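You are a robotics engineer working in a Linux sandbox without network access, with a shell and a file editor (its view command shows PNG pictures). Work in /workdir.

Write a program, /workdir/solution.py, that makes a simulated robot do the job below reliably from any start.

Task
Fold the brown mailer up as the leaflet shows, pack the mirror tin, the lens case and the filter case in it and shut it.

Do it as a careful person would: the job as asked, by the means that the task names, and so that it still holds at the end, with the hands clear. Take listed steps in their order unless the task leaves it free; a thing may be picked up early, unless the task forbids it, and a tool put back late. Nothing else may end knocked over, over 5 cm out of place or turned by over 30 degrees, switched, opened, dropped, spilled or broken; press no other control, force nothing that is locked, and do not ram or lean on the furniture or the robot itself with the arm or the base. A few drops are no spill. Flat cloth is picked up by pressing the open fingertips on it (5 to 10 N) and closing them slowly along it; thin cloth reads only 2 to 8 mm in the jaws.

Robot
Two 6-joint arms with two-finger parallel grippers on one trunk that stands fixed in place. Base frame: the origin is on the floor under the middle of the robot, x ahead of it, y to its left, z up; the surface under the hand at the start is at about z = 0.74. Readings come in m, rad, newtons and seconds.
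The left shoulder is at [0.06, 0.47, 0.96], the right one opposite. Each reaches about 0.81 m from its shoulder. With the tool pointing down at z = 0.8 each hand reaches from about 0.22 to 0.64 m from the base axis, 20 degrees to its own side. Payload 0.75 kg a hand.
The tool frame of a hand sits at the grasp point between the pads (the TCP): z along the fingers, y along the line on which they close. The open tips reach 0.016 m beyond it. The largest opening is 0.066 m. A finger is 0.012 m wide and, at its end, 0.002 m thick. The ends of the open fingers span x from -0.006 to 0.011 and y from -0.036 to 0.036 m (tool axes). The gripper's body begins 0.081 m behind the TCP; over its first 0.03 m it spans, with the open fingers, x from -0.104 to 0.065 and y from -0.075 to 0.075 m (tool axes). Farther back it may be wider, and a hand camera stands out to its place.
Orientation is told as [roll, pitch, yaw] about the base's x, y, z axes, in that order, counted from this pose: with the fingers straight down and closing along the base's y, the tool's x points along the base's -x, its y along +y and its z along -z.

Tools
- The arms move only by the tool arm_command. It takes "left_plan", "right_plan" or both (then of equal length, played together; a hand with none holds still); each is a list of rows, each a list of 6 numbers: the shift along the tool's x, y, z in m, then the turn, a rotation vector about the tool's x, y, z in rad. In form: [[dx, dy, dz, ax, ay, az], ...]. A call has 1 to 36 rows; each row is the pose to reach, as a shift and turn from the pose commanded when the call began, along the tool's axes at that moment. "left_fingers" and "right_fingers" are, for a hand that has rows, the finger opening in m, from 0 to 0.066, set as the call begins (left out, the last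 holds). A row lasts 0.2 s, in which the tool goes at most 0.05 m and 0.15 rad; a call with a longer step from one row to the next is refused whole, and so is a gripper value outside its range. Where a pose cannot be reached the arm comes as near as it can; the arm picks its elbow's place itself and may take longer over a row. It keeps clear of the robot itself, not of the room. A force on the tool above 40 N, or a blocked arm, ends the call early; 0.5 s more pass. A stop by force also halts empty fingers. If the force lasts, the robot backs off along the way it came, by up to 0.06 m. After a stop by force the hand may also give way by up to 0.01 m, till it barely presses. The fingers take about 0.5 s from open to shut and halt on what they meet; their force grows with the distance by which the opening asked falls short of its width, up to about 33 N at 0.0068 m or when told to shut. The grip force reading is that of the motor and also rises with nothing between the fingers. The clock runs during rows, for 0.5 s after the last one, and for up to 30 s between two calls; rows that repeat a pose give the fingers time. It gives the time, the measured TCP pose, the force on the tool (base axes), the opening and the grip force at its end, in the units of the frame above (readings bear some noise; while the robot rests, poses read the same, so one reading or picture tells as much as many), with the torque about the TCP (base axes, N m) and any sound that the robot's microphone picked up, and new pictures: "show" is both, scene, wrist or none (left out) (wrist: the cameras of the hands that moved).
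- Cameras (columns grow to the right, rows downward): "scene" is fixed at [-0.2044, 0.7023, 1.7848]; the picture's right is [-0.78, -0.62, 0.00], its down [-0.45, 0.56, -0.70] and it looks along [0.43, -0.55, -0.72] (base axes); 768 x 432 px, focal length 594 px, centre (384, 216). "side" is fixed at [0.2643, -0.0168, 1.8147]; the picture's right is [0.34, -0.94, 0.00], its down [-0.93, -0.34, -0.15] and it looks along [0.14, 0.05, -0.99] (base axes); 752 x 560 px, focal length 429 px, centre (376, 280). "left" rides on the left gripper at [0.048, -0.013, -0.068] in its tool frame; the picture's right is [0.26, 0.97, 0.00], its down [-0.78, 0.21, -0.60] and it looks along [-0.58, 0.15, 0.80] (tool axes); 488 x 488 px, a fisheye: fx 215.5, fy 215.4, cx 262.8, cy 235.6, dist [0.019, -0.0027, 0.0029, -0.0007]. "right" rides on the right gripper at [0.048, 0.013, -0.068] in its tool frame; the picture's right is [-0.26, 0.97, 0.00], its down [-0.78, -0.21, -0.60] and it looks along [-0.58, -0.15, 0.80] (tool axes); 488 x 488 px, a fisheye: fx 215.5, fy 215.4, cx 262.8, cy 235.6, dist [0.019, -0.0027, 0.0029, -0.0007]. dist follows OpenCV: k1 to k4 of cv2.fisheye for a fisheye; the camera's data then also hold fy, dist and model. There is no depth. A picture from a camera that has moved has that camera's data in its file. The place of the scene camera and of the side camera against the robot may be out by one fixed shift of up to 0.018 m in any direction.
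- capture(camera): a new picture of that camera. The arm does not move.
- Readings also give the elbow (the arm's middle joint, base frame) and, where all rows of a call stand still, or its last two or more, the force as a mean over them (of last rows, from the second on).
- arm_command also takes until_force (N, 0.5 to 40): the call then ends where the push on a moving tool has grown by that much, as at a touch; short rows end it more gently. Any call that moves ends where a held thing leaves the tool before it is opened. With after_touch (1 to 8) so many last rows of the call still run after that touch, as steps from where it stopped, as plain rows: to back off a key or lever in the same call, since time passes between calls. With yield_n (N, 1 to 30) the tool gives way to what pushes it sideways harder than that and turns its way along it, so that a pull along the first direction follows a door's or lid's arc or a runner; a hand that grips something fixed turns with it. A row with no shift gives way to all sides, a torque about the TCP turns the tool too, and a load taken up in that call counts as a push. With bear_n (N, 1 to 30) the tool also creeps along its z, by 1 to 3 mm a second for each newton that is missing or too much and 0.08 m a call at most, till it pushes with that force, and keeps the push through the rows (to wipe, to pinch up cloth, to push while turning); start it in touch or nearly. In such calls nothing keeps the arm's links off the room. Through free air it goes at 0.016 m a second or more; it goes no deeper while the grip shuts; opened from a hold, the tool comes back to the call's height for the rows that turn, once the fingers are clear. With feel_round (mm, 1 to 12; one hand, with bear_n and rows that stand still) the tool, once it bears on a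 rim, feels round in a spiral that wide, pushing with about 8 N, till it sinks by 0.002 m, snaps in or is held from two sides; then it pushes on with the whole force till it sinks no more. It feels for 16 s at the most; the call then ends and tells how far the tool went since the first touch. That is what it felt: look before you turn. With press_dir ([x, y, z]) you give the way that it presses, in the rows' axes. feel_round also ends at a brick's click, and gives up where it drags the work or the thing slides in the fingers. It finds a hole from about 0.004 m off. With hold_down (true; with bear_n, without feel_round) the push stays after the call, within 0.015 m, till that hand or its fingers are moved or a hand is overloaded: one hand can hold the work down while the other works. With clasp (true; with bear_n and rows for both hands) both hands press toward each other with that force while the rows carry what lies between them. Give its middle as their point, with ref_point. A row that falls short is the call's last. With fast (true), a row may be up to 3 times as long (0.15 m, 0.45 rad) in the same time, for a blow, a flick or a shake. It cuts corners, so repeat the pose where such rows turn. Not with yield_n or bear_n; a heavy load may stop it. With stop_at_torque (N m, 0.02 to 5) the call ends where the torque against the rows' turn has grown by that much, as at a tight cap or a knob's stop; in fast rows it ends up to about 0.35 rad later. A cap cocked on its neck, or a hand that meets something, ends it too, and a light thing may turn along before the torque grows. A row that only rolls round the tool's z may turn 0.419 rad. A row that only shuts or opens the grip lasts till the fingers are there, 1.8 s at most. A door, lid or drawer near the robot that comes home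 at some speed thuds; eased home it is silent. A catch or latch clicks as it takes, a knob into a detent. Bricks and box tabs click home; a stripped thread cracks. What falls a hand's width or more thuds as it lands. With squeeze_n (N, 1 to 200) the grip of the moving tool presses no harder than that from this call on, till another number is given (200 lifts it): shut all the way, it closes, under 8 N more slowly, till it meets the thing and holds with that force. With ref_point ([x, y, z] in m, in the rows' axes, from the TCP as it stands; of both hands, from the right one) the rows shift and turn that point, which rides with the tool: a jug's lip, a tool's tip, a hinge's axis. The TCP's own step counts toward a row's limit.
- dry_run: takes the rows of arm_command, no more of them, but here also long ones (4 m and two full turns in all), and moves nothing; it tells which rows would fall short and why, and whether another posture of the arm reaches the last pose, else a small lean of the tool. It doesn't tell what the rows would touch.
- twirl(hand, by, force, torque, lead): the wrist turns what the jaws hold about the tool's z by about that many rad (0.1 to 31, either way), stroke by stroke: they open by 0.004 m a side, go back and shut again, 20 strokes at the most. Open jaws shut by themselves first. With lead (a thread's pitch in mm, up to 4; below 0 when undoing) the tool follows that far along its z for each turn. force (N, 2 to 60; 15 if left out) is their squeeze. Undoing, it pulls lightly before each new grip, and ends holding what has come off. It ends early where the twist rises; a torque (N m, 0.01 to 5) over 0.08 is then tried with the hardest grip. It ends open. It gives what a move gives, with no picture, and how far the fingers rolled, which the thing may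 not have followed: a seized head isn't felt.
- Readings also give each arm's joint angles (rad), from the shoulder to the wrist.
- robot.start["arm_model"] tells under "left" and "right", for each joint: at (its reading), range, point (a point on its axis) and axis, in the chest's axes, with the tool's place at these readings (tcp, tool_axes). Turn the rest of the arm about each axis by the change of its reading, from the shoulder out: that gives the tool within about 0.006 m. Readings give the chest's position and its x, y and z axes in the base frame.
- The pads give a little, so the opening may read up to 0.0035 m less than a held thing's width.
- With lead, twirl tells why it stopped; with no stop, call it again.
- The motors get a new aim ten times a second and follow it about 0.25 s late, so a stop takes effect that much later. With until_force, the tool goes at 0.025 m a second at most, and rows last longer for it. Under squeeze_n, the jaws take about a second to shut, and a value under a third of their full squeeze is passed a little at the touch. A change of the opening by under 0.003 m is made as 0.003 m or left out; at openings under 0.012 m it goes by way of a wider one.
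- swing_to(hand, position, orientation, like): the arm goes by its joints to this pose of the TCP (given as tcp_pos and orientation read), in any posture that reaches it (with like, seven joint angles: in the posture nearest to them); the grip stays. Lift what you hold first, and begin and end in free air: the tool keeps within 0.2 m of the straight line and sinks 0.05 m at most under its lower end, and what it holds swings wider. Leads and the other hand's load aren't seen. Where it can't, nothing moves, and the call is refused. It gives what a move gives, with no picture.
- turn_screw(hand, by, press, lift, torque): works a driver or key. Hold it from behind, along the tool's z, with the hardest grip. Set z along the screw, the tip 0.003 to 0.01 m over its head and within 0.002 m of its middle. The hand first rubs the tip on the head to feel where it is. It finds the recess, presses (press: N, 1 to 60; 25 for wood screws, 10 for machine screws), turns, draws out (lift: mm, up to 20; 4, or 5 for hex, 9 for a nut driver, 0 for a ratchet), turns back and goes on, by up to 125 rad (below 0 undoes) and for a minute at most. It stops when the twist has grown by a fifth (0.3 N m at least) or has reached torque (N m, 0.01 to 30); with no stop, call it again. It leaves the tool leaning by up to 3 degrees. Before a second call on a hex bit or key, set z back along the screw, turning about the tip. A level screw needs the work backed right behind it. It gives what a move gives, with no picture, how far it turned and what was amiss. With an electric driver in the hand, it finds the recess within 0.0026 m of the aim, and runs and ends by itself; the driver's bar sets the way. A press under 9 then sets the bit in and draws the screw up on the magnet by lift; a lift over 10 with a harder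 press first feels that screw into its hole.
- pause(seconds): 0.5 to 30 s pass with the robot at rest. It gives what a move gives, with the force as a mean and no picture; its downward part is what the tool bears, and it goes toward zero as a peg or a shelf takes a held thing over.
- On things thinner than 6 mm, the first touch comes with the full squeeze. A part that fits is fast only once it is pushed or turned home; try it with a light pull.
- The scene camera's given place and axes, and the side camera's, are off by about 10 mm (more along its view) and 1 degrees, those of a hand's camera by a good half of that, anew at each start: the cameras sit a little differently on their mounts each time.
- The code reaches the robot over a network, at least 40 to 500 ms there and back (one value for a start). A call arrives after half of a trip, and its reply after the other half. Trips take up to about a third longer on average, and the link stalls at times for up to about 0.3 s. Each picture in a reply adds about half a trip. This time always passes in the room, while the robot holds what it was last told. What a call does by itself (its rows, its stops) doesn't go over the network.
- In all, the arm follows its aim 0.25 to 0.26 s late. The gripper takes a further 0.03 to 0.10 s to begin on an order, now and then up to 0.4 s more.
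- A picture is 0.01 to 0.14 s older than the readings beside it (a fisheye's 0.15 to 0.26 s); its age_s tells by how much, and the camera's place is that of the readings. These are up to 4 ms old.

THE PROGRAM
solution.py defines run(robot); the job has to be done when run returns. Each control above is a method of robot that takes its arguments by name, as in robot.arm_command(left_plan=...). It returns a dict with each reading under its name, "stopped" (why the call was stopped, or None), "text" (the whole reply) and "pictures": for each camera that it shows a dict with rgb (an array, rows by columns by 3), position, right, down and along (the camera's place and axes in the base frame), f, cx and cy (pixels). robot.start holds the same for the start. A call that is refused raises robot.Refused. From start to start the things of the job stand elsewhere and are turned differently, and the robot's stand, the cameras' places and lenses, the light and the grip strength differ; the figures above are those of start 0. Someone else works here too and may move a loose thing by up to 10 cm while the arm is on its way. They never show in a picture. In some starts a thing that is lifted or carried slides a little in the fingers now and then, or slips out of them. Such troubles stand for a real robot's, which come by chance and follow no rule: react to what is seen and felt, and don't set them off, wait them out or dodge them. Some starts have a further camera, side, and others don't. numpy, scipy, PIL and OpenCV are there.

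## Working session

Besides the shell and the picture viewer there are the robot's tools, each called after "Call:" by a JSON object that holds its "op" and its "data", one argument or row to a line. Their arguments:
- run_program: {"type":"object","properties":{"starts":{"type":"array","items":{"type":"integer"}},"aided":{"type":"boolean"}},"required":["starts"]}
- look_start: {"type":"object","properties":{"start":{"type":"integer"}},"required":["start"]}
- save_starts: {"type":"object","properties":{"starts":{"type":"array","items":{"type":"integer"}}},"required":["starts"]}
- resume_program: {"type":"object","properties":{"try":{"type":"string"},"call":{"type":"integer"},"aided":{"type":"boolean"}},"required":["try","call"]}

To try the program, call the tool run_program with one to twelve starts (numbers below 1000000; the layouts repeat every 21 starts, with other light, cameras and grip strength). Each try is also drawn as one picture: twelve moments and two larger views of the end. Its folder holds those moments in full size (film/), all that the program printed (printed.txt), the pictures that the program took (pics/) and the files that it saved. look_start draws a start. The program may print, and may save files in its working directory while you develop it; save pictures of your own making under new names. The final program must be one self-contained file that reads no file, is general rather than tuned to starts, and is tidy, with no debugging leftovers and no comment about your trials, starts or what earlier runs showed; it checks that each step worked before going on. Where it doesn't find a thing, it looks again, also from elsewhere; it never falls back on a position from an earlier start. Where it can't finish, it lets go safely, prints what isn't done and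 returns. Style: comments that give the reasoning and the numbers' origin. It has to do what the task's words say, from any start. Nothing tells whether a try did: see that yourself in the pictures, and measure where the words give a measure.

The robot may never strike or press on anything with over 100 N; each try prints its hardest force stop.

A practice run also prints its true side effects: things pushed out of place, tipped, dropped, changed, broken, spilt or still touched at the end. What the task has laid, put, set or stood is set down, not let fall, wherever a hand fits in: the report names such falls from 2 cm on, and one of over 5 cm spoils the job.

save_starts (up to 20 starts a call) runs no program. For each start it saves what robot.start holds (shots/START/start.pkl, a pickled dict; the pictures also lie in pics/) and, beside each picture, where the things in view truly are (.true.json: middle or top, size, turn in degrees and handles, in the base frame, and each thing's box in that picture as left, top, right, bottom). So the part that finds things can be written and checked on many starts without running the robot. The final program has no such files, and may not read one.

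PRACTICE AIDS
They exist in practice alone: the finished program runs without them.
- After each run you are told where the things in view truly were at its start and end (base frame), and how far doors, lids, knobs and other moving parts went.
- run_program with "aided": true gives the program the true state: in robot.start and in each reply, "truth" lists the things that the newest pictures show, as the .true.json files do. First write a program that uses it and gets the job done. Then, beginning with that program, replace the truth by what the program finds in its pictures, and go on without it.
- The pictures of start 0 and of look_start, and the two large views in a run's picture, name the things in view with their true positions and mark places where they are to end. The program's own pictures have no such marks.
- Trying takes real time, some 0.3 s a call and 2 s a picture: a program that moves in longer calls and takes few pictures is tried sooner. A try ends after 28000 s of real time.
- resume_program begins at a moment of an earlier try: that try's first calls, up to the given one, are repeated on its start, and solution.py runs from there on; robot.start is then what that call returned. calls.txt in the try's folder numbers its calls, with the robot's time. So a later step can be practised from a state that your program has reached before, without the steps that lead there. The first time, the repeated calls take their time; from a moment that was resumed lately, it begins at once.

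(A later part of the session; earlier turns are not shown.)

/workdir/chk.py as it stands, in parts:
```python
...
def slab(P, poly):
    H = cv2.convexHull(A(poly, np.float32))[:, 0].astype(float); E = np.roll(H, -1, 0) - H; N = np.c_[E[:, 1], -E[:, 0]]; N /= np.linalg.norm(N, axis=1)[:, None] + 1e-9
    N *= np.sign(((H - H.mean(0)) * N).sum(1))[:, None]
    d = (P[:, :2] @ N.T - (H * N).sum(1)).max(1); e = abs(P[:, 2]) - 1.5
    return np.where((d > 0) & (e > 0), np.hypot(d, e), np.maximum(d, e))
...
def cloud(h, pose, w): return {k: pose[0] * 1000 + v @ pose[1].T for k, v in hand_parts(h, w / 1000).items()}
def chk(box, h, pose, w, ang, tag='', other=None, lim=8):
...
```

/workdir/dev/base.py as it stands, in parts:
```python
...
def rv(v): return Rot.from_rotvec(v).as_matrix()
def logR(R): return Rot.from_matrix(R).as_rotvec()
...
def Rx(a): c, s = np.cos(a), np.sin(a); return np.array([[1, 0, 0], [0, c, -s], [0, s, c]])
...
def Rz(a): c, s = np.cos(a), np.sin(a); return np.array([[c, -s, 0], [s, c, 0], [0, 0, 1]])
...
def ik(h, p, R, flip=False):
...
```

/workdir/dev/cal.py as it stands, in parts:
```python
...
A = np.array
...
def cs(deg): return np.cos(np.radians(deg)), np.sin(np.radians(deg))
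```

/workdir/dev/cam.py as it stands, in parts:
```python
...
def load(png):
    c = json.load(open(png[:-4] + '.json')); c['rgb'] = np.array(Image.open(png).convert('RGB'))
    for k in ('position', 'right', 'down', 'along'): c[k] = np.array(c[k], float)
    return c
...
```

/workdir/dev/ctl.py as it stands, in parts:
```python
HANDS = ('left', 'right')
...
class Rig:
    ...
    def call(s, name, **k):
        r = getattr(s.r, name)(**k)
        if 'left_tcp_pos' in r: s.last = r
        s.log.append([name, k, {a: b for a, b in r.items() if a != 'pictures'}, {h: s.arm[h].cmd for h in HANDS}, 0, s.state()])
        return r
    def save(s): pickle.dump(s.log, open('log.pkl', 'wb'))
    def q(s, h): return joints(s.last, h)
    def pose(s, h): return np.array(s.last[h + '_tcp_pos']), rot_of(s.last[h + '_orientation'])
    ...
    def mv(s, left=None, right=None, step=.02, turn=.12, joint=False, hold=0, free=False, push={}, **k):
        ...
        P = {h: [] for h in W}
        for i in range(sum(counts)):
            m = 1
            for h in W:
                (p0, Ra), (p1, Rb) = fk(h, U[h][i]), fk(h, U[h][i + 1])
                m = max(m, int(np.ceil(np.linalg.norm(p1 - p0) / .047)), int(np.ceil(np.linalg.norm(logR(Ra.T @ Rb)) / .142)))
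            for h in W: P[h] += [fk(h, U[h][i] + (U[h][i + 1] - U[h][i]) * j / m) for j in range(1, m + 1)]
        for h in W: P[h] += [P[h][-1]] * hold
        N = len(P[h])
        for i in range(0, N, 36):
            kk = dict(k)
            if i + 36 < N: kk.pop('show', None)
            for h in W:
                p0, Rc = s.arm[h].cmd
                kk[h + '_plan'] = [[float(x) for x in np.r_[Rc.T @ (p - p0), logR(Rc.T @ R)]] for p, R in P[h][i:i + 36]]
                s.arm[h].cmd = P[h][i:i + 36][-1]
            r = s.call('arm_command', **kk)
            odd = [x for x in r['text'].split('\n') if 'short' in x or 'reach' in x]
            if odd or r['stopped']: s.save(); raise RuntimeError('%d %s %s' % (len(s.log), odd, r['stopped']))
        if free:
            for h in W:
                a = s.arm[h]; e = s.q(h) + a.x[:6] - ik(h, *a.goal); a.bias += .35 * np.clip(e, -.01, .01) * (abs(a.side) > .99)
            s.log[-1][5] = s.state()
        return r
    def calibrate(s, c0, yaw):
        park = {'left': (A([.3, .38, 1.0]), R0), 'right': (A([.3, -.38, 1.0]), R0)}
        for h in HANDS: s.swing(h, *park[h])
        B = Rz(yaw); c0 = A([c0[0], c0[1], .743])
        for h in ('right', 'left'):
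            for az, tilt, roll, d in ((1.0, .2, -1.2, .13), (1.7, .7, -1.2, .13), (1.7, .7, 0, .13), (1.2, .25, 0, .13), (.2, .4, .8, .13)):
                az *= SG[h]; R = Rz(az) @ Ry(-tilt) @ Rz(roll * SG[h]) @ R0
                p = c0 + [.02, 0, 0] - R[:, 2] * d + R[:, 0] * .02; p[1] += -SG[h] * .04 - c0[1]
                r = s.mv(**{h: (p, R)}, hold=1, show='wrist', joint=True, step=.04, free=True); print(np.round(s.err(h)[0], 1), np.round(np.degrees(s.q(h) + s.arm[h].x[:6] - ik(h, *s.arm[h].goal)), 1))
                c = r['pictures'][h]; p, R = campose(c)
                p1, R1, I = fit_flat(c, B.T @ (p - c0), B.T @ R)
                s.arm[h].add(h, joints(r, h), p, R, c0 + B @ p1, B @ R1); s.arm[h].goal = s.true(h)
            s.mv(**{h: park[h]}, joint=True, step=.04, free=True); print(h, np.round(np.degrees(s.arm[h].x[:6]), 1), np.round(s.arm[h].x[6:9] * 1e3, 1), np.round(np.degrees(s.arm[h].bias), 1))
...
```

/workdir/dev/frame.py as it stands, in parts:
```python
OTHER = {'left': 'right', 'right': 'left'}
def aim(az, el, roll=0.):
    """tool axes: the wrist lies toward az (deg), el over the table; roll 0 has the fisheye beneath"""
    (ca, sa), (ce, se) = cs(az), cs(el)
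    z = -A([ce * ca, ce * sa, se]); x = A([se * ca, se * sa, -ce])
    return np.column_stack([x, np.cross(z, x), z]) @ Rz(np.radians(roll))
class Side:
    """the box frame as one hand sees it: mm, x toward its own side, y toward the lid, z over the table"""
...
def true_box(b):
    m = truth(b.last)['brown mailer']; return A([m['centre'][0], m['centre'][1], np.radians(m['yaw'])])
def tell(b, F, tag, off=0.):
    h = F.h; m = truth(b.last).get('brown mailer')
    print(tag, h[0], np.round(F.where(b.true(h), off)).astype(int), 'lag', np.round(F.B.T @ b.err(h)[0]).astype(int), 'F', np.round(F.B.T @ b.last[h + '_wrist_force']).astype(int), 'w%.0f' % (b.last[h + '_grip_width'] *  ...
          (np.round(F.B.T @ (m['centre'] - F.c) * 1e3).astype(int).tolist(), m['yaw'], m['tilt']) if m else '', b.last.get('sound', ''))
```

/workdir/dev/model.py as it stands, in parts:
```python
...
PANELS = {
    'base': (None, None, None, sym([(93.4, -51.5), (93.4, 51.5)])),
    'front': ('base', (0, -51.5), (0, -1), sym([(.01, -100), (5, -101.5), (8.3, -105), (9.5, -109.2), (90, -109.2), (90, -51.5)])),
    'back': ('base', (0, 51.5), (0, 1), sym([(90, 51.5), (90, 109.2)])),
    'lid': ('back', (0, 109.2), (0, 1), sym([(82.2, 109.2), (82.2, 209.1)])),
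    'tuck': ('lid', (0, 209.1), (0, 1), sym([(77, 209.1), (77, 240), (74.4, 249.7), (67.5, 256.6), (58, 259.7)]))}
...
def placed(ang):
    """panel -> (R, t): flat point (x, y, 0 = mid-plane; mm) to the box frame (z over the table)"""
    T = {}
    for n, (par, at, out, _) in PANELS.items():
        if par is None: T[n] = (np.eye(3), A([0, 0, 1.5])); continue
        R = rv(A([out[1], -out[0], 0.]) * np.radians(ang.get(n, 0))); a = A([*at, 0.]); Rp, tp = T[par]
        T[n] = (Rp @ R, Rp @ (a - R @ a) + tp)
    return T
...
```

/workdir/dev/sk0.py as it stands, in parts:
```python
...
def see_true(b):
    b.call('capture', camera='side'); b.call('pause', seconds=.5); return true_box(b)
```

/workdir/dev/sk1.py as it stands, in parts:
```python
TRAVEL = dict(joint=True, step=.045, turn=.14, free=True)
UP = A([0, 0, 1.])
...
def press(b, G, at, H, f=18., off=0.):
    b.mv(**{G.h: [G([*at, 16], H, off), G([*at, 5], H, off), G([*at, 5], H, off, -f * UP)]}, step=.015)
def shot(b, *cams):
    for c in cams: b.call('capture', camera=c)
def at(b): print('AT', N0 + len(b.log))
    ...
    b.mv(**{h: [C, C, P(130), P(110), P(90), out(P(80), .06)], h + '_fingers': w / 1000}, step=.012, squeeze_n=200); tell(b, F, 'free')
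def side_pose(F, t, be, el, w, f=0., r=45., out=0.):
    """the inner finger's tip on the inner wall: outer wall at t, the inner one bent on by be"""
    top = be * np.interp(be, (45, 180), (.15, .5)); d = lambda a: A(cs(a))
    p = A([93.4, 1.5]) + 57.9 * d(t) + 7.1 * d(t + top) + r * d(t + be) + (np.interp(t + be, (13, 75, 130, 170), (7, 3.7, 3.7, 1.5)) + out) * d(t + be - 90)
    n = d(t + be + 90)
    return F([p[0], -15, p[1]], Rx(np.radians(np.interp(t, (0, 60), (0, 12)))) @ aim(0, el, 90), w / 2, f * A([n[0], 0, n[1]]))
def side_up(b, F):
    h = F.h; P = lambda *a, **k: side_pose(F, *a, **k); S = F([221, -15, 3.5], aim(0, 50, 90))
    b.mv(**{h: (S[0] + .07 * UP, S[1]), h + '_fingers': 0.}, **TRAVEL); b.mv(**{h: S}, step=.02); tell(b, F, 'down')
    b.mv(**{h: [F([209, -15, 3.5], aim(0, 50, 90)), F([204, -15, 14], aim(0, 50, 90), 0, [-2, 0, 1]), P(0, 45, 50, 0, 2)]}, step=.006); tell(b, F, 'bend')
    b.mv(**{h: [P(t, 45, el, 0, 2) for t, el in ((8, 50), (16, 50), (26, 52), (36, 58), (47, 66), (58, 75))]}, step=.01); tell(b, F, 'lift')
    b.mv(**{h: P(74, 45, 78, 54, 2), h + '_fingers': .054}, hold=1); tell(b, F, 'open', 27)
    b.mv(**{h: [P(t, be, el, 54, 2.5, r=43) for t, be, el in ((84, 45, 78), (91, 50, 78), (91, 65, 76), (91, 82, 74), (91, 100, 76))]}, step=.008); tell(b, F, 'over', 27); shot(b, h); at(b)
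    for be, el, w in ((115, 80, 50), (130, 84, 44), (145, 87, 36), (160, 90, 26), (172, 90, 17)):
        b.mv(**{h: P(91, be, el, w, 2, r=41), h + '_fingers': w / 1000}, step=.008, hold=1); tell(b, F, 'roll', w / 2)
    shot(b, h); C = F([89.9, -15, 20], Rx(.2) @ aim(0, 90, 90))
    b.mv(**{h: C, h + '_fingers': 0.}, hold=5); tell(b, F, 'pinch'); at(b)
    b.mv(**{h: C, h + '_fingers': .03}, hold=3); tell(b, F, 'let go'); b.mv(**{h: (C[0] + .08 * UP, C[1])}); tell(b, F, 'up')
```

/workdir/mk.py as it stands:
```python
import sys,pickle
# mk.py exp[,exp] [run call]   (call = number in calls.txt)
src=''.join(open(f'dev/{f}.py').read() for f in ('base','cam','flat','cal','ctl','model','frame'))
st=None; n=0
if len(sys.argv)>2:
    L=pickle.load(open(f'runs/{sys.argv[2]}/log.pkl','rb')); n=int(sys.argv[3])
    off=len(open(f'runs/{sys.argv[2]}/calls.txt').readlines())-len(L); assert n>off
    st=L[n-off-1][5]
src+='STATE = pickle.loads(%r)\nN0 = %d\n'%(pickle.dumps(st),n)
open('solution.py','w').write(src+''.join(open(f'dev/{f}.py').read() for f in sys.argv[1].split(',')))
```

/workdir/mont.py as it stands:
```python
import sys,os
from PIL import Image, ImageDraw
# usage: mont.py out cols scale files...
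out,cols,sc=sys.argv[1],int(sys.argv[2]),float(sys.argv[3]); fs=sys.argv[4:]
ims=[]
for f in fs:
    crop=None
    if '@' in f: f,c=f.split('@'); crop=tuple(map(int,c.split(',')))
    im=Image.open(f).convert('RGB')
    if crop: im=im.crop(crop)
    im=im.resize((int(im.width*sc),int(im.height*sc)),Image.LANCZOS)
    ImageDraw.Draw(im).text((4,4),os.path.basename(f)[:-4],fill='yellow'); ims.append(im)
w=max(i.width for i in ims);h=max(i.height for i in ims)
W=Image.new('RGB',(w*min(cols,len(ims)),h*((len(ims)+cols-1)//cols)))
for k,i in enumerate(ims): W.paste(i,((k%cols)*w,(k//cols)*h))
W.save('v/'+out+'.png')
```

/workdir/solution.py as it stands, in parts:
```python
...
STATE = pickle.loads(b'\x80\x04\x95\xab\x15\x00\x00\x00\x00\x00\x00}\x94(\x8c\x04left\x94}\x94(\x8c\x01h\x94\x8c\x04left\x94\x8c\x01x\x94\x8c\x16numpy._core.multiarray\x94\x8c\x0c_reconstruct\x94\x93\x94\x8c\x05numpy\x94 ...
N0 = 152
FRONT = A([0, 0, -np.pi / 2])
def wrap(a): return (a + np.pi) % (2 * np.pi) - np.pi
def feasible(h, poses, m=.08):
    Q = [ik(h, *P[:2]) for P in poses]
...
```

View /workdir/runs/029_start9/film.png

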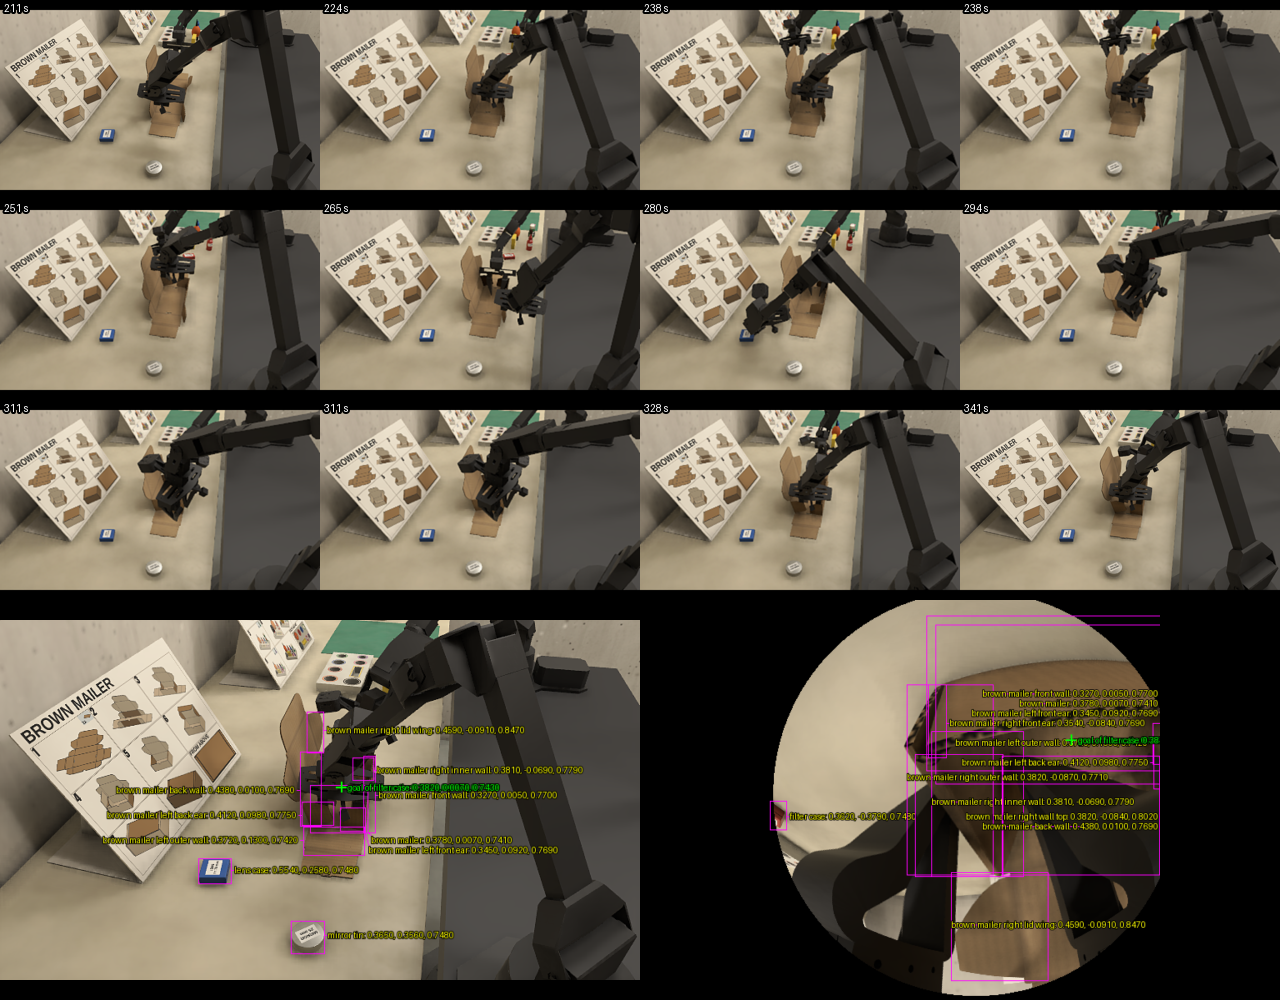

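```bash
cd /workdir && python3 - <<'E'
s=open('dev/ctl.py').read()
a=s.index("        N = len(P[h])\n"); b=s.index("        if free:\n")
s=s[:a]+'''        r = s.play(P, k)
'''+s[b:]
s=s.replace("    def calibrate(s, c0, yaw):","""    def play(s, P, k):
        while True:
            kk = dict(k); n = min(36, len(next(iter(P.values()))))
            if n < len(next(iter(P.values()))): kk.pop('show', None)
            before = {h: s.arm[h].cmd for h in HANDS}
            for h in P:
                p0, Rc = before[h]; s.arm[h].cmd = P[h][n - 1]
                kk[h + '_plan'] = [[float(x) for x in np.r_[Rc.T @ (p - p0), logR(Rc.T @ R)]] for p, R in P[h][:n]]
            r = s.call('arm_command', **kk)
            odd = [x for x in r['text'].split('\\n') if 'short' in x or 'reach' in x]
            if r['stopped'] and 'held thing' in r['stopped']:
                m = re.search(r'row (\\d+)', r['stopped']); n = min(int(m.group(1)), n) - 1 if m else n - 1; print('(left the tool)')
                P = {h: P[h][n:] if h in P else [before[h]] * len(next(iter(P.values()))[n:]) for h in HANDS}
                for h in HANDS:
                    s.arm[h].cmd = p0, Ra = s.pose(h); p1, Rb = P[h][0]; P[h] = [((p0 + p1) / 2, Ra @ rv(logR(Ra.T @ Rb) / 2))] + P[h]
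                continue
            if odd or r['stopped']: s.save(); raise RuntimeError('%d %s %s' % (len(s.log), odd, r['stopped']))
            P = {h: P[h][n:] for h in P}
            if not len(next(iter(P.values()))): return r
    def calibrate(s, c0, yaw):""")
s='import re\n'+s
open('dev/ctl.py','w').write(s)
E
cat > t19.py <<'E'
exec(open('chk.py').read()); exec(open('dev/sk1.py').read())
box=[.38,0,-np.pi/2]; F=Side(box,'right'); G=Side(box,'left')
base=dict(back=73,lid=4,wingR=16,front=84,fearR=89,bearR=89,fearL=89,bearL=89)
for x,el,w in ((22,58,30),(30,66,30),(35,72,24),(45,80,20),(22,58,0),(30,66,0)):
  H=G([x,-13,5],aim(0,el,0)); chk(box,'left',H,w,base,('hold',x,el,w),lim=5)
  for t,be,el,ww in ((91,65,76,54),(91,100,76,54),(91,160,90,26)):
    top=be*np.interp(be,(45,180),(.15,.5)); ang=dict(base,outerR=t,topR=top,innerR=be-top); P=side_pose(F,t,be,el,ww,r=42)
    chk(box,'right',P,ww,ang,(t,be),(H,w),lim=-6)
E
python3 t19.py
```

```text
('hold', 22, 58, 30) [ 0.8  0.7  1.6  0.8  0.5 -1.4] f+/table 2, f+/bearL 4@76, f-/table 2, f-/front -1@66, f-/fearL 3@80, fish/fearL -1@78
(91, 65) [ 0.9  0.5  1.7 -0.   0.6  0.9] hands 32
(91, 100) [ 0.9  0.5  1.7 -0.   0.6  0.9] hands 17
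(91, 160) [ 1.   0.7  1.6 -0.2  0.8  1.1] hands 5
('hold', 30, 66, 30) [ 0.9  0.7  1.6  0.5  0.6 -1.1] f+/table 3, f-/table 3, f-/front -1@66
(91, 65) [ 0.9  0.5  1.7 -0.   0.6  0.9] hands 20
(91, 100) [ 0.9  0.5  1.7 -0.   0.6  0.9] hands 7
(91, 160) [ 1.   0.7  1.6 -0.2  0.8  1.1] hands 1
('hold', 35, 72, 24) [ 0.9  0.7  1.5  0.3  0.7 -0.9] f+/table 3, f-/table 3, f-/front 3@66
(91, 65) [ 0.9  0.5  1.7 -0.   0.6  0.9] hands 10
(91, 100) [ 0.9  0.5  1.7 -0.   0.6  0.9] hands 2
(91, 160) [ 1.   0.7  1.6 -0.2  0.8  1.1] hands 1
('hold', 45, 80, 20) [ 0.9  0.8  1.4  0.1  0.8 -0.8] f+/table 4, f-/table 4
(91, 65) [ 0.9  0.5  1.7 -0.   0.6  0.9] hands 2
(91, 100) [ 0.9  0.5  1.7 -0.   0.6  0.9] hands 1
(91, 160) [ 1.   0.7  1.6 -0.2  0.8  1.1] hands 1
('hold', 22, 58, 0) [ 0.8  0.7  1.6  0.8  0.5 -1.4] f+/table 2, f+/bearL 5@76, f-/table 2, f-/fearL 4@80, fish/fearL -1@78
(91, 65) [ 0.9  0.5  1.7 -0.   0.6  0.9] hands 32
(91, 100) [ 0.9  0.5  1.7 -0.   0.6  0.9] hands 17
(91, 160) [ 1.   0.7  1.6 -0.2  0.8  1.1] hands 5
('hold', 30, 66, 0) [ 0.9  0.7  1.6  0.5  0.6 -1.1] f+/table 3, f-/table 3
(91, 65) [ 0.9  0.5  1.7 -0.   0.6  0.9] hands 20
(91, 100) [ 0.9  0.5  1.7 -0.   0.6  0.9] hands 7
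(91, 160) [ 1.   0.7  1.6 -0.2  0.8  1.1] hands 1
```

```bash
cd /workdir && python3 - <<'E'
s=open('dev/sk1.py').read()
s=s.replace("def side_up(b, F):","def side_up(b, F, G):")
s=s.replace("tell(b, F, 'over', 27); shot(b, h); at(b)\n","tell(b, F, 'over', 27)\n    b.mv(**{G.h: [G([25, -12, 5], aim(0, 62, 0)), G([60, -12, 80], aim(0, 62, 0)), G([130, -12, 110], aim(0, 62, 0))]}); tell(b, G, 'away'); at(b)\n")
s=s[:s.index("    shot(b, h); C = F([89.9")]
s+='''    at(b); C = F([89.9, -15, 20], Rx(.2) @ aim(0, 90, 90))
    b.mv(**{h: C, h + '_fingers': 0.}, hold=5); tell(b, F, 'pinch'); at(b); shot(b, G.h)
    b.mv(**{h: C, h + '_fingers': .03}, hold=3); tell(b, F, 'let go'); b.mv(**{h: (C[0] + .08 * UP, C[1])}); tell(b, F, 'up')
'''
open('dev/sk1.py','w').write(s)
E
cat > dev/e.py <<'E'
def run(robot):
    b = Rig(robot, STATE); see = lambda: see_true(b)
    try:
        h = 'right'; H = aim(0, 62, 0)
        box = see(); F = Side(box, h); G = Side(box, OTHER[h]); F.c[2] -= .002 * (h == 'right')
        b.mv(**{h: F([240, -15, 120], aim(0, 50, 90)), G.h: G([25, -12, 110], H), G.h + '_fingers': 0.0}, **TRAVEL); press(b, G, (25, -12), H, 16); tell(b, G, 'hold'); at(b)
        side_up(b, F, G)
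        shot(b, 'scene')
    finally: b.save()
E
python3 mk.py sk0,sk1,e 029_start9 162
```

```text
(no output)
```

Call:
{"op": "resume_program", "data": {
  "try": "029_start9",
  "call": 162,
  "aided": true
}}

```text
start 9: the program ran to its end; ended at 350 s after 21 calls; force stops 0; side effects: optics mailer right side is still touched; optics mailer right inner is still touched; optics mailer front is still touched; picture: runs/030_start9/film.png
truly, at the start (base frame, m): brown mailer middle [0.367, 0.065, 0.741], turned -97.0 degrees; mirror tin middle [0.365, 0.356, 0.748], turned 42.0 degrees; brown mailer inside top [0.371, 0.064, 0.743], turned -97.0 degrees; lens case middle [0.554, 0.258, 0.748], turned -77.0 degrees; filter case middle [0.257, -0.204, 0.748], turned 59.0 degrees; brown mailer right wall top middle [0.349, -0.089, 0.741], turned to -0.0 degrees (shut 90.0, open 0.0); brown mailer right outer wall middle [0.352, -0.057, 0.741], turned to -0.0 degrees (shut 90.0, open 0.0); brown mailer right inner wall middle [0.345, -0.12, 0.741], turned to -0.0 degrees (shut 90.0, open 0.0); brown mailer right front ear middle [0.275, -0.037, 0.741], turned to -0.0 degrees (shut 90.0, open 0.0); brown mailer right back ear middle [0.432, -0.056, 0.741], turned to 0.0 degrees (shut 90.0, open 0.0); brown mailer right lid wing middle [0.513, -0.056, 0.741], turned to 0.0 degrees (shut 90.0, open 0.0); brown mailer front wall middle [0.287, 0.074, 0.741], turned to 0.0 degrees (shut 90.0, open 0.0); brown mailer back wall middle [0.447, 0.055, 0.741], turned to -0.0 degrees (shut 90.0, open 0.0); brown mailer left inner wall middle [0.389, 0.25, 0.741], turned to -0.0 degrees (shut 90.0, open 0.0); brown mailer left wall top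 middle [0.385, 0.219, 0.741], turned to -0.0 degrees (shut 90.0, open 0.0); brown mailer lid middle [0.525, 0.046, 0.741], turned to -0.0 degrees (shut 90.0, open 0.0)
truly, at the end (base frame, m): brown mailer middle [0.356, -0.009, 0.795], turned -84.0 degrees; mirror tin middle [0.365, 0.356, 0.748], turned 42.0 degrees; brown mailer inside top [0.36, -0.008, 0.794], turned -84.0 degrees; lens case middle [0.554, 0.258, 0.748], turned -77.0 degrees; filter case middle [0.362, -0.379, 0.748], turned 21.0 degrees; brown mailer right front ear middle [0.352, -0.092, 0.853], turned to 89.3 degrees (shut 90.0, open 0.0); brown mailer right inner wall middle [0.384, -0.075, 0.84], turned to 110.8 degrees (shut 90.0, open 0.0); brown mailer right outer wall middle [0.381, -0.095, 0.834], turned to 89.2 degrees (shut 90.0, open 0.0); brown mailer right wall top middle [0.396, -0.087, 0.861], turned to 38.9 degrees (shut 90.0, open 0.0); brown mailer right back ear middle [0.415, -0.09, 0.818], turned to 89.2 degrees (shut 90.0, open 0.0); brown mailer left front ear middle [0.332, 0.086, 0.825], turned to 88.3 degrees (shut 90.0, open 0.0); brown mailer front wall middle [0.321, -0.004, 0.847], turned to 79.6 degrees (shut 90.0, open 0.0); brown mailer left outer wall middle [0.343, 0.112, 0.776], turned to 1.1 degrees (shut 90.0, open 0.0); brown mailer left wall top middle [0.34, 0.144, 0.772], turned to 0.3 degrees (shut 90.0, open 0.0); brown mailer left back ear middle [0.395, 0.087, 0.79], turned to 87.9 degrees (shut 90.0, open 0.0); brown mailer left inner wall middle [0.337, 0.175, 0.768], turned to 0.4 degrees (shut 90.0, open 0.0)
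truly, parts that move: brown mailer right wall top turns from 90 (shut) to 0 (open) degrees: -0 at the start, -1.4 to 59.3 on the way, 38.9 at the end; brown mailer right outer wall turns from 90 (shut) to 0 (open) degrees: -0 at the start, -0.1 to 90.7 on the way, 89.2 at the end; brown mailer right inner wall turns from 90 (shut) to 0 (open) degrees: -0 at the start, -0.1 to 123.4 on the way, 110.8 at the end; brown mailer right front ear turns from 90 (shut) to 0 (open) degrees: -0 at the start, -0 to 92.6 on the way, 89.3 at the end; brown mailer right back ear turns from 90 (shut) to 0 (open) degrees: 0 at the start, 0 to 94.4 on the way, 89.2 at the end; brown mailer right lid wing turns from 90 (shut) to 0 (open) degrees: 0 at the start, 0 to 15.7 on the way, 15.6 at the end; brown mailer front wall turns from 90 (shut) to 0 (open) degrees: 0 at the start, 0 to 82.6 on the way, 79.6 at the end; brown mailer back wall turns from 90 (shut) to 0 (open) degrees: -0 at the start, -0 to 73.9 on the way, 73.9 at the end
hold l [ 25 -12   4] lag [ 0  0 -1] F [ 5 -4 21] w0 bw=73 fw=83 lbe=88 lfe=89 l=3 rbe=89 rfe=89 riw=10 ([-1, 0, 1], -88.0, 0) 
AT 166
down r [220 -13   5] lag [-1  2  1] F [ 1 -3  3] w0 bw=73 fw=83 lbe=88 lfe=89 l=3 rfe=89 riw=10 rwt=-1 ([1, 1, 3], -88.0, 0) 
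bend r [196 -11  33] lag [2 4 3] F [ 5  0 -1] w0 bw=73 fw=83 lbe=88 lfe=89 rbe=88 rfe=89 riw=36 rwt=12 ([0, 2, 3], -88.0, 0) 
lift r [121 -15 102] lag [0 0 0] F [ 5 -3  1] w0 bw=73 fw=83 lbe=88 lfe=89 rbe=88 rfe=89 riw=34 rlw=16 row=57 rwt=11 ([0, 2, 3], -88.0, 0) 
open r [ 91 -15 107] lag [-1  0  1] F [ 4 -2  2] w54 bw=73 fw=83 lbe=88 lfe=89 rbe=88 rfe=89 riw=30 rlw=16 row=77 rwt=9 ([0, 2, 3], -88.0, 0) 
over r [ 48 -15  58] lag [ 2  0 -1] F [ 4 -3  3] w54 bw=73 fw=82 lbe=88 lfe=89 rbe=94 rfe=93 riw=54 rlw=16 row=91 rwt=47 ([0, 2, 3], -88.0, 0) 
away l [128 -12 109] lag [-2  0 -1] F [-4  3 -2] w0 bw=73 fw=82 lbe=88 lfe=89 rbe=94 rfe=93 riw=54 rlw=16 row=91 rwt=47 ([-1, 2, 1], -88.0, 0) 
AT 173
roll r [ 52 -14  48] lag [1 0 0] F [ 5 -3  3] w50 bw=73 fw=82 lbe=88 lfe=89 rbe=92 rfe=89 riw=61 rlw=16 row=89 rwt=54 ([1, 2, 3], -87.0, 0) 
roll r [ 57 -13  40] lag [2 1 2] F [ 4 -3  3] w44 bw=73 fw=82 lbe=88 lfe=89 rbe=90 rfe=89 riw=70 rlw=16 row=88 rwt=59 ([2, 3, 3], -87.0, 0) 
roll r [ 62 -14  32] lag [0 1 2] F [ 4 -3  4] w34 bw=73 fw=82 lbe=88 lfe=89 rbe=89 rfe=89 riw=86 rlw=16 row=88 rwt=58 ([1, 3, 3], -87.0, 0) 
roll r [ 69 -13  30] lag [-2  2  6] F [ 3 -3  6] w26 bw=73 fw=82 lbe=88 lfe=88 rbe=89 rfe=89 riw=100 rlw=16 row=89 rwt=53 ([-1, 2, 3], -87.0, 0) 
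roll r [ 77 -13  25] lag [-2  2  6] F [-1 -1 12] w20 bw=73 fw=82 lbe=88 lfe=88 rbe=89 rfe=89 riw=112 rlw=16 row=90 rwt=50 ([0, 3, 3], -87.0, 0) 
AT 178
pinch r [ 89 -13  23] lag [0 2 3] F [0 1 7] w9 bw=74 fw=82 lbe=88 lfe=88 rbe=90 rfe=90 riw=123 rlw=16 row=90 rwt=54 ([-1, 3, 4], -87.0, 1) 
AT 179
let go r [ 89 -14  22] lag [-1  1  2] F [-1  1  3] w30 bw=74 fw=82 lbe=88 lfe=88 rbe=89 rfe=89 riw=115 rlw=16 row=90 rwt=38 ([8, 3, 3], -87.0, 0) 
up r [ 90 -17  99] lag [ 0 -2 -1] F [ 1 -1 -2] w30 fw=80 lbe=88 lfe=88 low=1 rbe=89 rfe=89 riw=111 row=89 rwt=39 ([15, -21, 57], -84.0, 32)
```

```bash
cd /workdir && python3 - <<'E'
import pickle
L=pickle.load(open('runs/030_start9/log.pkl','rb'))
for l in L[-10:-1]:
    r=l[2]
    if 'right_grip_width' in r: print(l[1].get('right_fingers'), r['right_grip_width'], r['right_finger_force'], r['right_wrist_force'], r['right_torque'], r.get('sound'))
E
ls runs/030_start9/pics; python3 mont.py a 2 1.2 runs/030_start9/pics/*left.png runs/029_start9/pics/221_right.png
```

```text
0.05 0.0501 0.3 [-3.1, -4.8, 3.0] [0.16, -0.01, 0.02] None
0.044 0.0441 0.2 [-3.3, -4.4, 3.1] [0.16, 0.01, -0.01] None
0.036 0.0339 0.7 [-2.4, -4.3, 3.6] [0.19, 0.0, -0.01] None
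0.026 0.0264 1.9 [-2.7, -2.9, 6.0] [0.22, -0.02, -0.01] None
0.017 0.0198 14.8 [-1.3, 1.0, 12.1] [0.01, 0.07, -0.09] None
0.0 0.0087 27.6 [1.1, 0.4, 7.4] [-0.19, 0.11, -0.03] None
0.03 0.03 0.6 [0.9, 0.9, 3.2] [0.03, 0.02, -0.01] None
None 0.03 1.0 [-1.0, -0.9, -2.5] [0.03, -0.04, -0.03] None
212_side.json
212_side.png
231_left.json
231_left.png
234_scene.json
234_scene.png
```

View /workdir/v/a.png

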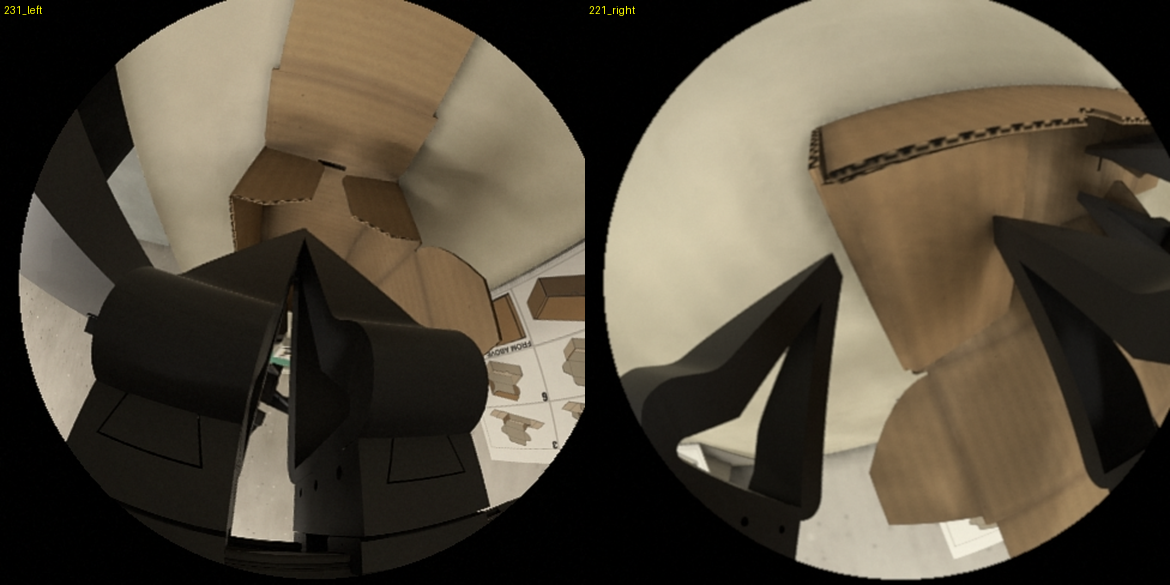

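```bash
cd /workdir && cat > dev/e.py <<'E'
def run(robot):
    b = Rig(robot, STATE); see = lambda: see_true(b)
    try:
        h = 'right'
        F = Side(true_box(b), h); F.c[2] -= .002; R = Rx(.2) @ aim(0, 90, 90)
        def t(tag): tell(b, F, tag + ' g%.0f' % b.last[h + '_finger_force'])
        b.mv(**{h: F([89.9, -15, 20], R, 0, -22 * UP)}, hold=2); t('down27')
        for sq in (16, 11, 7):
            b.mv(**{h: F([89.9, -15, 16], R, 0, -22 * UP), h + '_fingers': 0.}, hold=5, squeeze_n=sq); t('down%d' % sq)
        b.mv(**{h: F([89.9, -15, 12], R), h + '_fingers': 0.}, hold=5, squeeze_n=200); t('hard')
        b.mv(**{h: F([89.9, -15, 12], R), h + '_fingers': 0.02}, hold=5); t('open')
    finally: b.save()
E
python3 mk.py sk0,sk1,e 030_start9 179
```

```text
(no output)
```

Call:
{"op": "resume_program", "data": {
  "try": "030_start9",
  "call": 179,
  "aided": true
}}

```text
start 9: the program ran to its end; ended at 358 s after 6 calls; force stops 0; side effects: optics mailer right side is still touched; optics mailer right inner is still touched; picture: runs/031_start9/film.png
truly, at the start (base frame, m): brown mailer middle [0.367, 0.065, 0.741], turned -97.0 degrees; mirror tin middle [0.365, 0.356, 0.748], turned 42.0 degrees; brown mailer inside top [0.371, 0.064, 0.743], turned -97.0 degrees; lens case middle [0.554, 0.258, 0.748], turned -77.0 degrees; filter case middle [0.257, -0.204, 0.748], turned 59.0 degrees; brown mailer right wall top middle [0.349, -0.089, 0.741], turned to -0.0 degrees (shut 90.0, open 0.0); brown mailer right outer wall middle [0.352, -0.057, 0.741], turned to -0.0 degrees (shut 90.0, open 0.0); brown mailer right inner wall middle [0.345, -0.12, 0.741], turned to -0.0 degrees (shut 90.0, open 0.0); brown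 mailer right front ear middle [0.275, -0.037, 0.741], turned to -0.0 degrees (shut 90.0, open 0.0); brown mailer right back ear middle [0.432, -0.056, 0.741], turned to 0.0 degrees (shut 90.0, open 0.0); brown mailer right lid wing middle [0.513, -0.056, 0.741], turned to 0.0 degrees (shut 90.0, open 0.0); brown mailer front wall middle [0.287, 0.074, 0.741], turned to 0.0 degrees (shut 90.0, open 0.0); brown mailer back wall middle [0.447, 0.055, 0.741], turned to -0.0 degrees (shut 90.0, open 0.0); brown mailer left inner wall middle [0.389, 0.25, 0.741], turned to -0.0 degrees (shut 90.0, open 0.0); brown mailer left wall top middle [0.385, 0.219, 0.741], turned to -0.0 degrees (shut 90.0, open 0.0); brown mailer lid middle [0.525, 0.046, 0.741], turned to -0.0 degrees (shut 90.0, open 0.0)
truly, at the end (base frame, m): brown mailer middle [0.38, 0.003, 0.741], turned -86.0 degrees; mirror tin middle [0.365, 0.356, 0.748], turned 42.0 degrees; brown mailer inside top [0.384, 0.004, 0.743], turned -86.0 degrees; lens case middle [0.554, 0.258, 0.748], turned -77.0 degrees; filter case middle [0.362, -0.379, 0.748], turned 21.0 degrees; brown mailer right outer wall middle [0.387, -0.09, 0.771], turned to 90.2 degrees (shut 90.0, open 0.0); brown mailer right inner wall middle [0.386, -0.078, 0.777], turned to 121.2 degrees (shut 90.0, open 0.0); brown mailer right front ear middle [0.354, -0.089, 0.772], turned to 89.7 degrees (shut 90.0, open 0.0); brown mailer right wall top middle [0.387, -0.087, 0.802], turned to 45.5 degrees (shut 90.0, open 0.0); brown mailer right back ear middle [0.423, -0.084, 0.773], turned to 89.7 degrees (shut 90.0, open 0.0); brown mailer left lid wing middle [0.445, 0.112, 0.848], turned to 0.2 degrees (shut 90.0, open 0.0); brown mailer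 front wall middle [0.325, -0.001, 0.77], turned to 82.5 degrees (shut 90.0, open 0.0); brown mailer left front ear middle [0.341, 0.091, 0.772], turned to 88.4 degrees (shut 90.0, open 0.0); brown mailer back wall middle [0.438, 0.008, 0.77], turned to 76.8 degrees (shut 90.0, open 0.0); brown mailer left back ear middle [0.409, 0.096, 0.773], turned to 87.9 degrees (shut 90.0, open 0.0); brown mailer right lid wing middle [0.455, -0.094, 0.848], turned to 15.6 degrees (shut 90.0, open 0.0)
truly, parts that move: brown mailer right wall top turns from 90 (shut) to 0 (open) degrees: -0 at the start, -1.4 to 59.3 on the way, 45.5 at the end; brown mailer right outer wall turns from 90 (shut) to 0 (open) degrees: -0 at the start, -0.1 to 90.7 on the way, 90.2 at the end; brown mailer right inner wall turns from 90 (shut) to 0 (open) degrees: -0 at the start, -0 to 123.4 on the way, 121.2 at the end; brown mailer right front ear turns from 90 (shut) to 0 (open) degrees: -0 at the start, -0 to 92.6 on the way, 89.7 at the end; brown mailer right back ear turns from 90 (shut) to 0 (open) degrees: 0 at the start, 0 to 94.4 on the way, 89.7 at the end; brown mailer right lid wing turns from 90 (shut) to 0 (open) degrees: 0 at the start, 0 to 15.7 on the way, 15.6 at the end; brown mailer front wall turns from 90 (shut) to 0 (open) degrees: 0 at the start, 0 to 82.6 on the way, 82.5 at the end; brown mailer back wall turns from 90 (shut) to 0 (open) degrees: -0 at the start, -0 to 76.8 on the way, 76.8 at the end
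down27 g26 r [ 90 -17  23] lag [ 0 -2  3] F [ 2 -5 23] w8 bw=74 fw=82 lbe=88 lfe=88 rbe=90 rfe=90 riw=123 rlw=16 row=90 rwt=56 ([0, 0, 4], -87.0, 0) 
down16 g16 r [ 90 -16  19] lag [ 0 -1  3] F [ 1 -5 23] w10 bw=74 fw=82 lbe=88 lfe=88 rbe=90 rfe=90 riw=122 rlw=16 row=90 rwt=55 ([0, 0, 3], -87.0, 0) 
down11 g11 r [ 90 -17  13] lag [ 0 -2 -3] F [-2  0 17] w10 bw=75 fw=82 lbe=88 lfe=88 rbe=90 rfe=90 riw=122 rlw=16 row=90 rwt=56 ([0, 0, 4], -87.0, 0) 
down7 g9 r [ 91 -16  12] lag [ 1 -1 -4] F [-6  3  8] w11 bw=76 fw=82 lbe=88 lfe=88 rbe=90 rfe=90 riw=122 rlw=16 row=90 rwt=55 ([1, -1, 3], -87.0, 0) 
hard g31 r [ 89 -13  13] lag [-1  2  1] F [ 3 -3  1] w8 bw=76 fw=82 lbe=88 lfe=88 rbe=90 rfe=90 riw=123 rlw=16 row=90 rwt=56 ([-1, 3, 6], -87.0, 1) 
open g2 r [ 90 -14  12] lag [0 1 0] F [-2  2  4] w20 bw=77 fw=82 lbe=88 lfe=88 rbe=90 rfe=90 riw=121 rlw=16 row=90 rwt=46 ([5, 1, 3], -86.0, 0)
```

```bash
cd /workdir && cat > t20.py <<'E'
exec(open('chk.py').read()); exec(open('dev/sk1.py').read())
from scipy.spatial import cKDTree
hexa=_hexa
box=[.38,0,-np.pi/2]; F=Side(box,'right'); G=Side(box,'left'); B=Rz(box[2]); c=A([box[0],box[1],.74])*1000
ang=dict(back=75,lid=4,wingR=16,front=83,fearR=89,bearR=89,fearL=89,bearL=89,outerR=90,topR=60,innerR=120); T=placed(ang)
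def clear(C,skip):
    P=(np.vstack(list(C.values()))-c)@B
    return min((slab((P-t)@R,PANELS[n][3]).min(),n) for n,(R,t) in T.items() if n not in skip)
res=[]
for y,z,tilt,roll in ((-15,20,11,90),(-15,25,22,90),(-20,35,33,90),(-15,25,22,-90),(-20,35,33,-90)):
    P=F([89.9,y,z],Rx(np.radians(tilt))@aim(0,90,roll)); C=cloud('right',P,11); tree=cKDTree(np.vstack(list(C.values())))
    print(y,z,tilt,roll,clear(C,('outerR','innerR','topR','fearR','bearR','base')),np.round(ik('right',*P[:2]),1)); res=[]
    for yy in (20,30,40):
      for az in (-30,-15,0,15):
        for el in (20,30,40,50,60):
          for rl in (-90,-60,-30,0,30,60,90):
            for w,off in ((0,0),(50,25),(50,-25)):
              Q=G([-88,yy,65],aim(az,el,rl),off); q=ik('left',*Q[:2])
              if q is None or q[4]<.25 or q[1]>1.15: continue
              D=cloud('left',Q,w); d=tree.query(np.vstack(list(D.values())))[0].min()
              if d<8: continue
              cl=clear(D,('outerR','innerR','topR','bearR') if w==0 else ('topR','outerR','bearR'))
              res.append((round(min(d,cl[0] if w==0 or cl[0]<-.5 or cl[1]!='innerR' else 99)),round(d),round(cl[0]),cl[1],yy,az,el,rl,w,off))
    for r in sorted(res,reverse=True)[:5]: print('   ',r)
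E
python3 t20.py
```

```text
-15 20 11 90 (np.float64(13.965666630431128), 'wingR') [ 1.   0.7  1.6 -0.2  0.8  1.1]
    (-1, 30, -1, 'lid', 40, 15, 20, -60, 0, 0)
    (-1, 27, -1, 'back', 40, 15, 20, -60, 50, -25)
    (-1, 26, -1, 'lid', 40, 15, 20, -30, 0, 0)
    (-1, 25, -1, 'lid', 40, 15, 20, -90, 50, -25)
    (-1, 25, -1, 'lid', 40, 15, 20, -90, 0, 0)
-15 25 22 90 (np.float64(10.856361023655392), 'front') [ 1.   0.6  1.7 -0.5  0.7  1.4]
    (0, 8, 0, 'front', 20, 0, 20, -60, 50, -25)
    (-1, 44, -1, 'lid', 40, 15, 20, -90, 50, -25)
    (-1, 44, -1, 'lid', 40, 15, 20, -90, 0, 0)
    (-1, 42, -1, 'lid', 40, 15, 30, -90, 50, -25)
    (-1, 40, -1, 'lid', 40, 15, 20, -30, 0, 0)
-20 35 33 90 (np.float64(4.746772556297136), 'front') [ 1.1  0.6  1.8 -0.9  0.7  1.8]
    (0, 15, 0, 'front', 20, 0, 20, -60, 50, -25)
    (-1, 56, -1, 'lid', 40, 15, 30, 60, 50, 25)
    (-1, 56, -1, 'lid', 40, 15, 20, -90, 50, -25)
    (-1, 55, -1, 'lid', 40, 15, 30, -90, 50, -25)
    (-1, 53, -1, 'lid', 40, 15, 20, -30, 0, 0)
-15 25 22 -90 (np.float64(5.599483728092918), 'front') [ 1.   0.6  1.7 -0.5  0.7 -1.7]
    (11, 11, 0, 'innerR', 20, 0, 30, -60, 50, -25)
    (0, 8, 0, 'front', 20, 0, 20, -60, 50, -25)
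    (-1, 45, -1, 'lid', 40, 15, 20, -90, 50, -25)
    (-1, 45, -1, 'lid', 40, 15, 20, -90, 0, 0)
    (-1, 44, -1, 'lid', 40, 15, 30, 60, 50, 25)
-20 35 33 -90 (np.float64(0.8168585654665321), 'front') [ 1.1  0.6  1.8 -0.9  0.7 -1.3]
    (1, 10, 1, 'lid', 20, 0, 50, -60, 0, 0)
    (0, 15, 0, 'front', 20, 0, 20, -60, 50, -25)
    (0, 14, 0, 'tuck', 20, 15, 60, -30, 0, 0)
    (0, 10, 0, 'lid', 30, -15, 30, -60, 50, 25)
    (0, 9, 0, 'tuck', 40, -15, 50, -60, 0, 0)
```

```bash
cd /workdir
python3 - <<'E'
s=open('dev/sk1.py').read()
s=s[:s.index("def side_pose(")]
s+='''def side_pose(F, t, top, inner, r, el, w, f=0., down=0.):
    """the inner finger's tip on the inner wall, r from its crease"""
    d = lambda a: A(cs(a)); a = t + top + inner
    p = A([93.4, 1.5]) + 57.9 * d(t) + 7.1 * d(t + top) + r * d(a) + np.interp(a, (13, 75, 130, 170), (7, 3.7, 3.7, 1.5)) * d(a - 90)
    n = d(a + 90)
    return F([p[0], -15, p[1]], Rx(np.radians(np.interp(t, (0, 60), (0, 12)))) @ aim(0, el, 90), w / 2, f * A([n[0], 0, n[1]]) - down * UP)
def side_up(b, F, G):
    h = F.h; P = lambda *a, **k: side_pose(F, *a, **k); S = F([221, -15, 3.5], aim(0, 50, 90))
    b.mv(**{h: (S[0] + .07 * UP, S[1]), h + '_fingers': 0.}, **TRAVEL); b.mv(**{h: S}, step=.02)
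    b.mv(**{h: [F([209, -15, 3.5], aim(0, 50, 90)), F([204, -15, 14], aim(0, 50, 90), 0, [-2, 0, 1]), P(0, 7, 38, 45, 50, 0, 2)]}, step=.006)
    b.mv(**{h: [P(t, 7, 38, 45, el, 0, 2) for t, el in ((8, 50), (16, 50), (26, 52), (36, 58), (47, 66), (58, 75))]}, step=.01); tell(b, F, 'lift')
    b.mv(**{h: P(74, 10, 33, 36, 78, 40, 1.5), h + '_fingers': .040}, hold=1); tell(b, F, 'open', 20); at(b)
    b.mv(**{h: [P(84, 10, 33, 24, 80, 40, 1.5), P(91, 12, 33, 15, 82, 40, 2)]}, step=.008); tell(b, F, 'stand', 20)
    for top, inner, el in ((35, 35, 85), (60, 38, 88), (85, 42, 90)): b.mv(**{h: P(91, top, inner, 14, el, 40, 2, 3)}, step=.005); tell(b, F, 'top', 20)
    b.mv(**{G.h: [G([25, -12, 5], aim(0, 62, 0)), G([60, -12, 80], aim(0, 62, 0)), G([130, -12, 110], aim(0, 62, 0))]})
    b.mv(**{h: P(91, 85, 42, 14, 90, 22, 2, 3), h + '_fingers': .022}, hold=1); tell(b, F, 'narrow', 11); at(b)
    R = Rx(.2) @ aim(0, 90, 90)
    for z in (40, 30, 20): b.mv(**{h: F([86, -15, z], R, 0, -5 * UP)}, step=.005); tell(b, F, 'wipe', 11)
    C = F([89.9, -15, 18], R, 0, -4 * UP)
    b.mv(**{h: C, h + '_fingers': 0.}, hold=5); tell(b, F, 'pinch'); at(b)
    b.mv(**{h: C[:2], h + '_fingers': .03}, hold=3); tell(b, F, 'let go')
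'''
open('dev/sk1.py','w').write(s)
E
cat > dev/e.py <<'E'
def run(robot):
    b = Rig(robot, STATE); see = lambda: see_true(b)
    try:
        h = 'right'
        box = see(); F = Side(box, h); G = Side(box, OTHER[h]); F.c[2] -= .002 * (h == 'right')
        side_up(b, F, G)
    finally: b.save()
E
python3 mk.py sk0,sk1,e 030_start9 166
```

```text
(no output)
```

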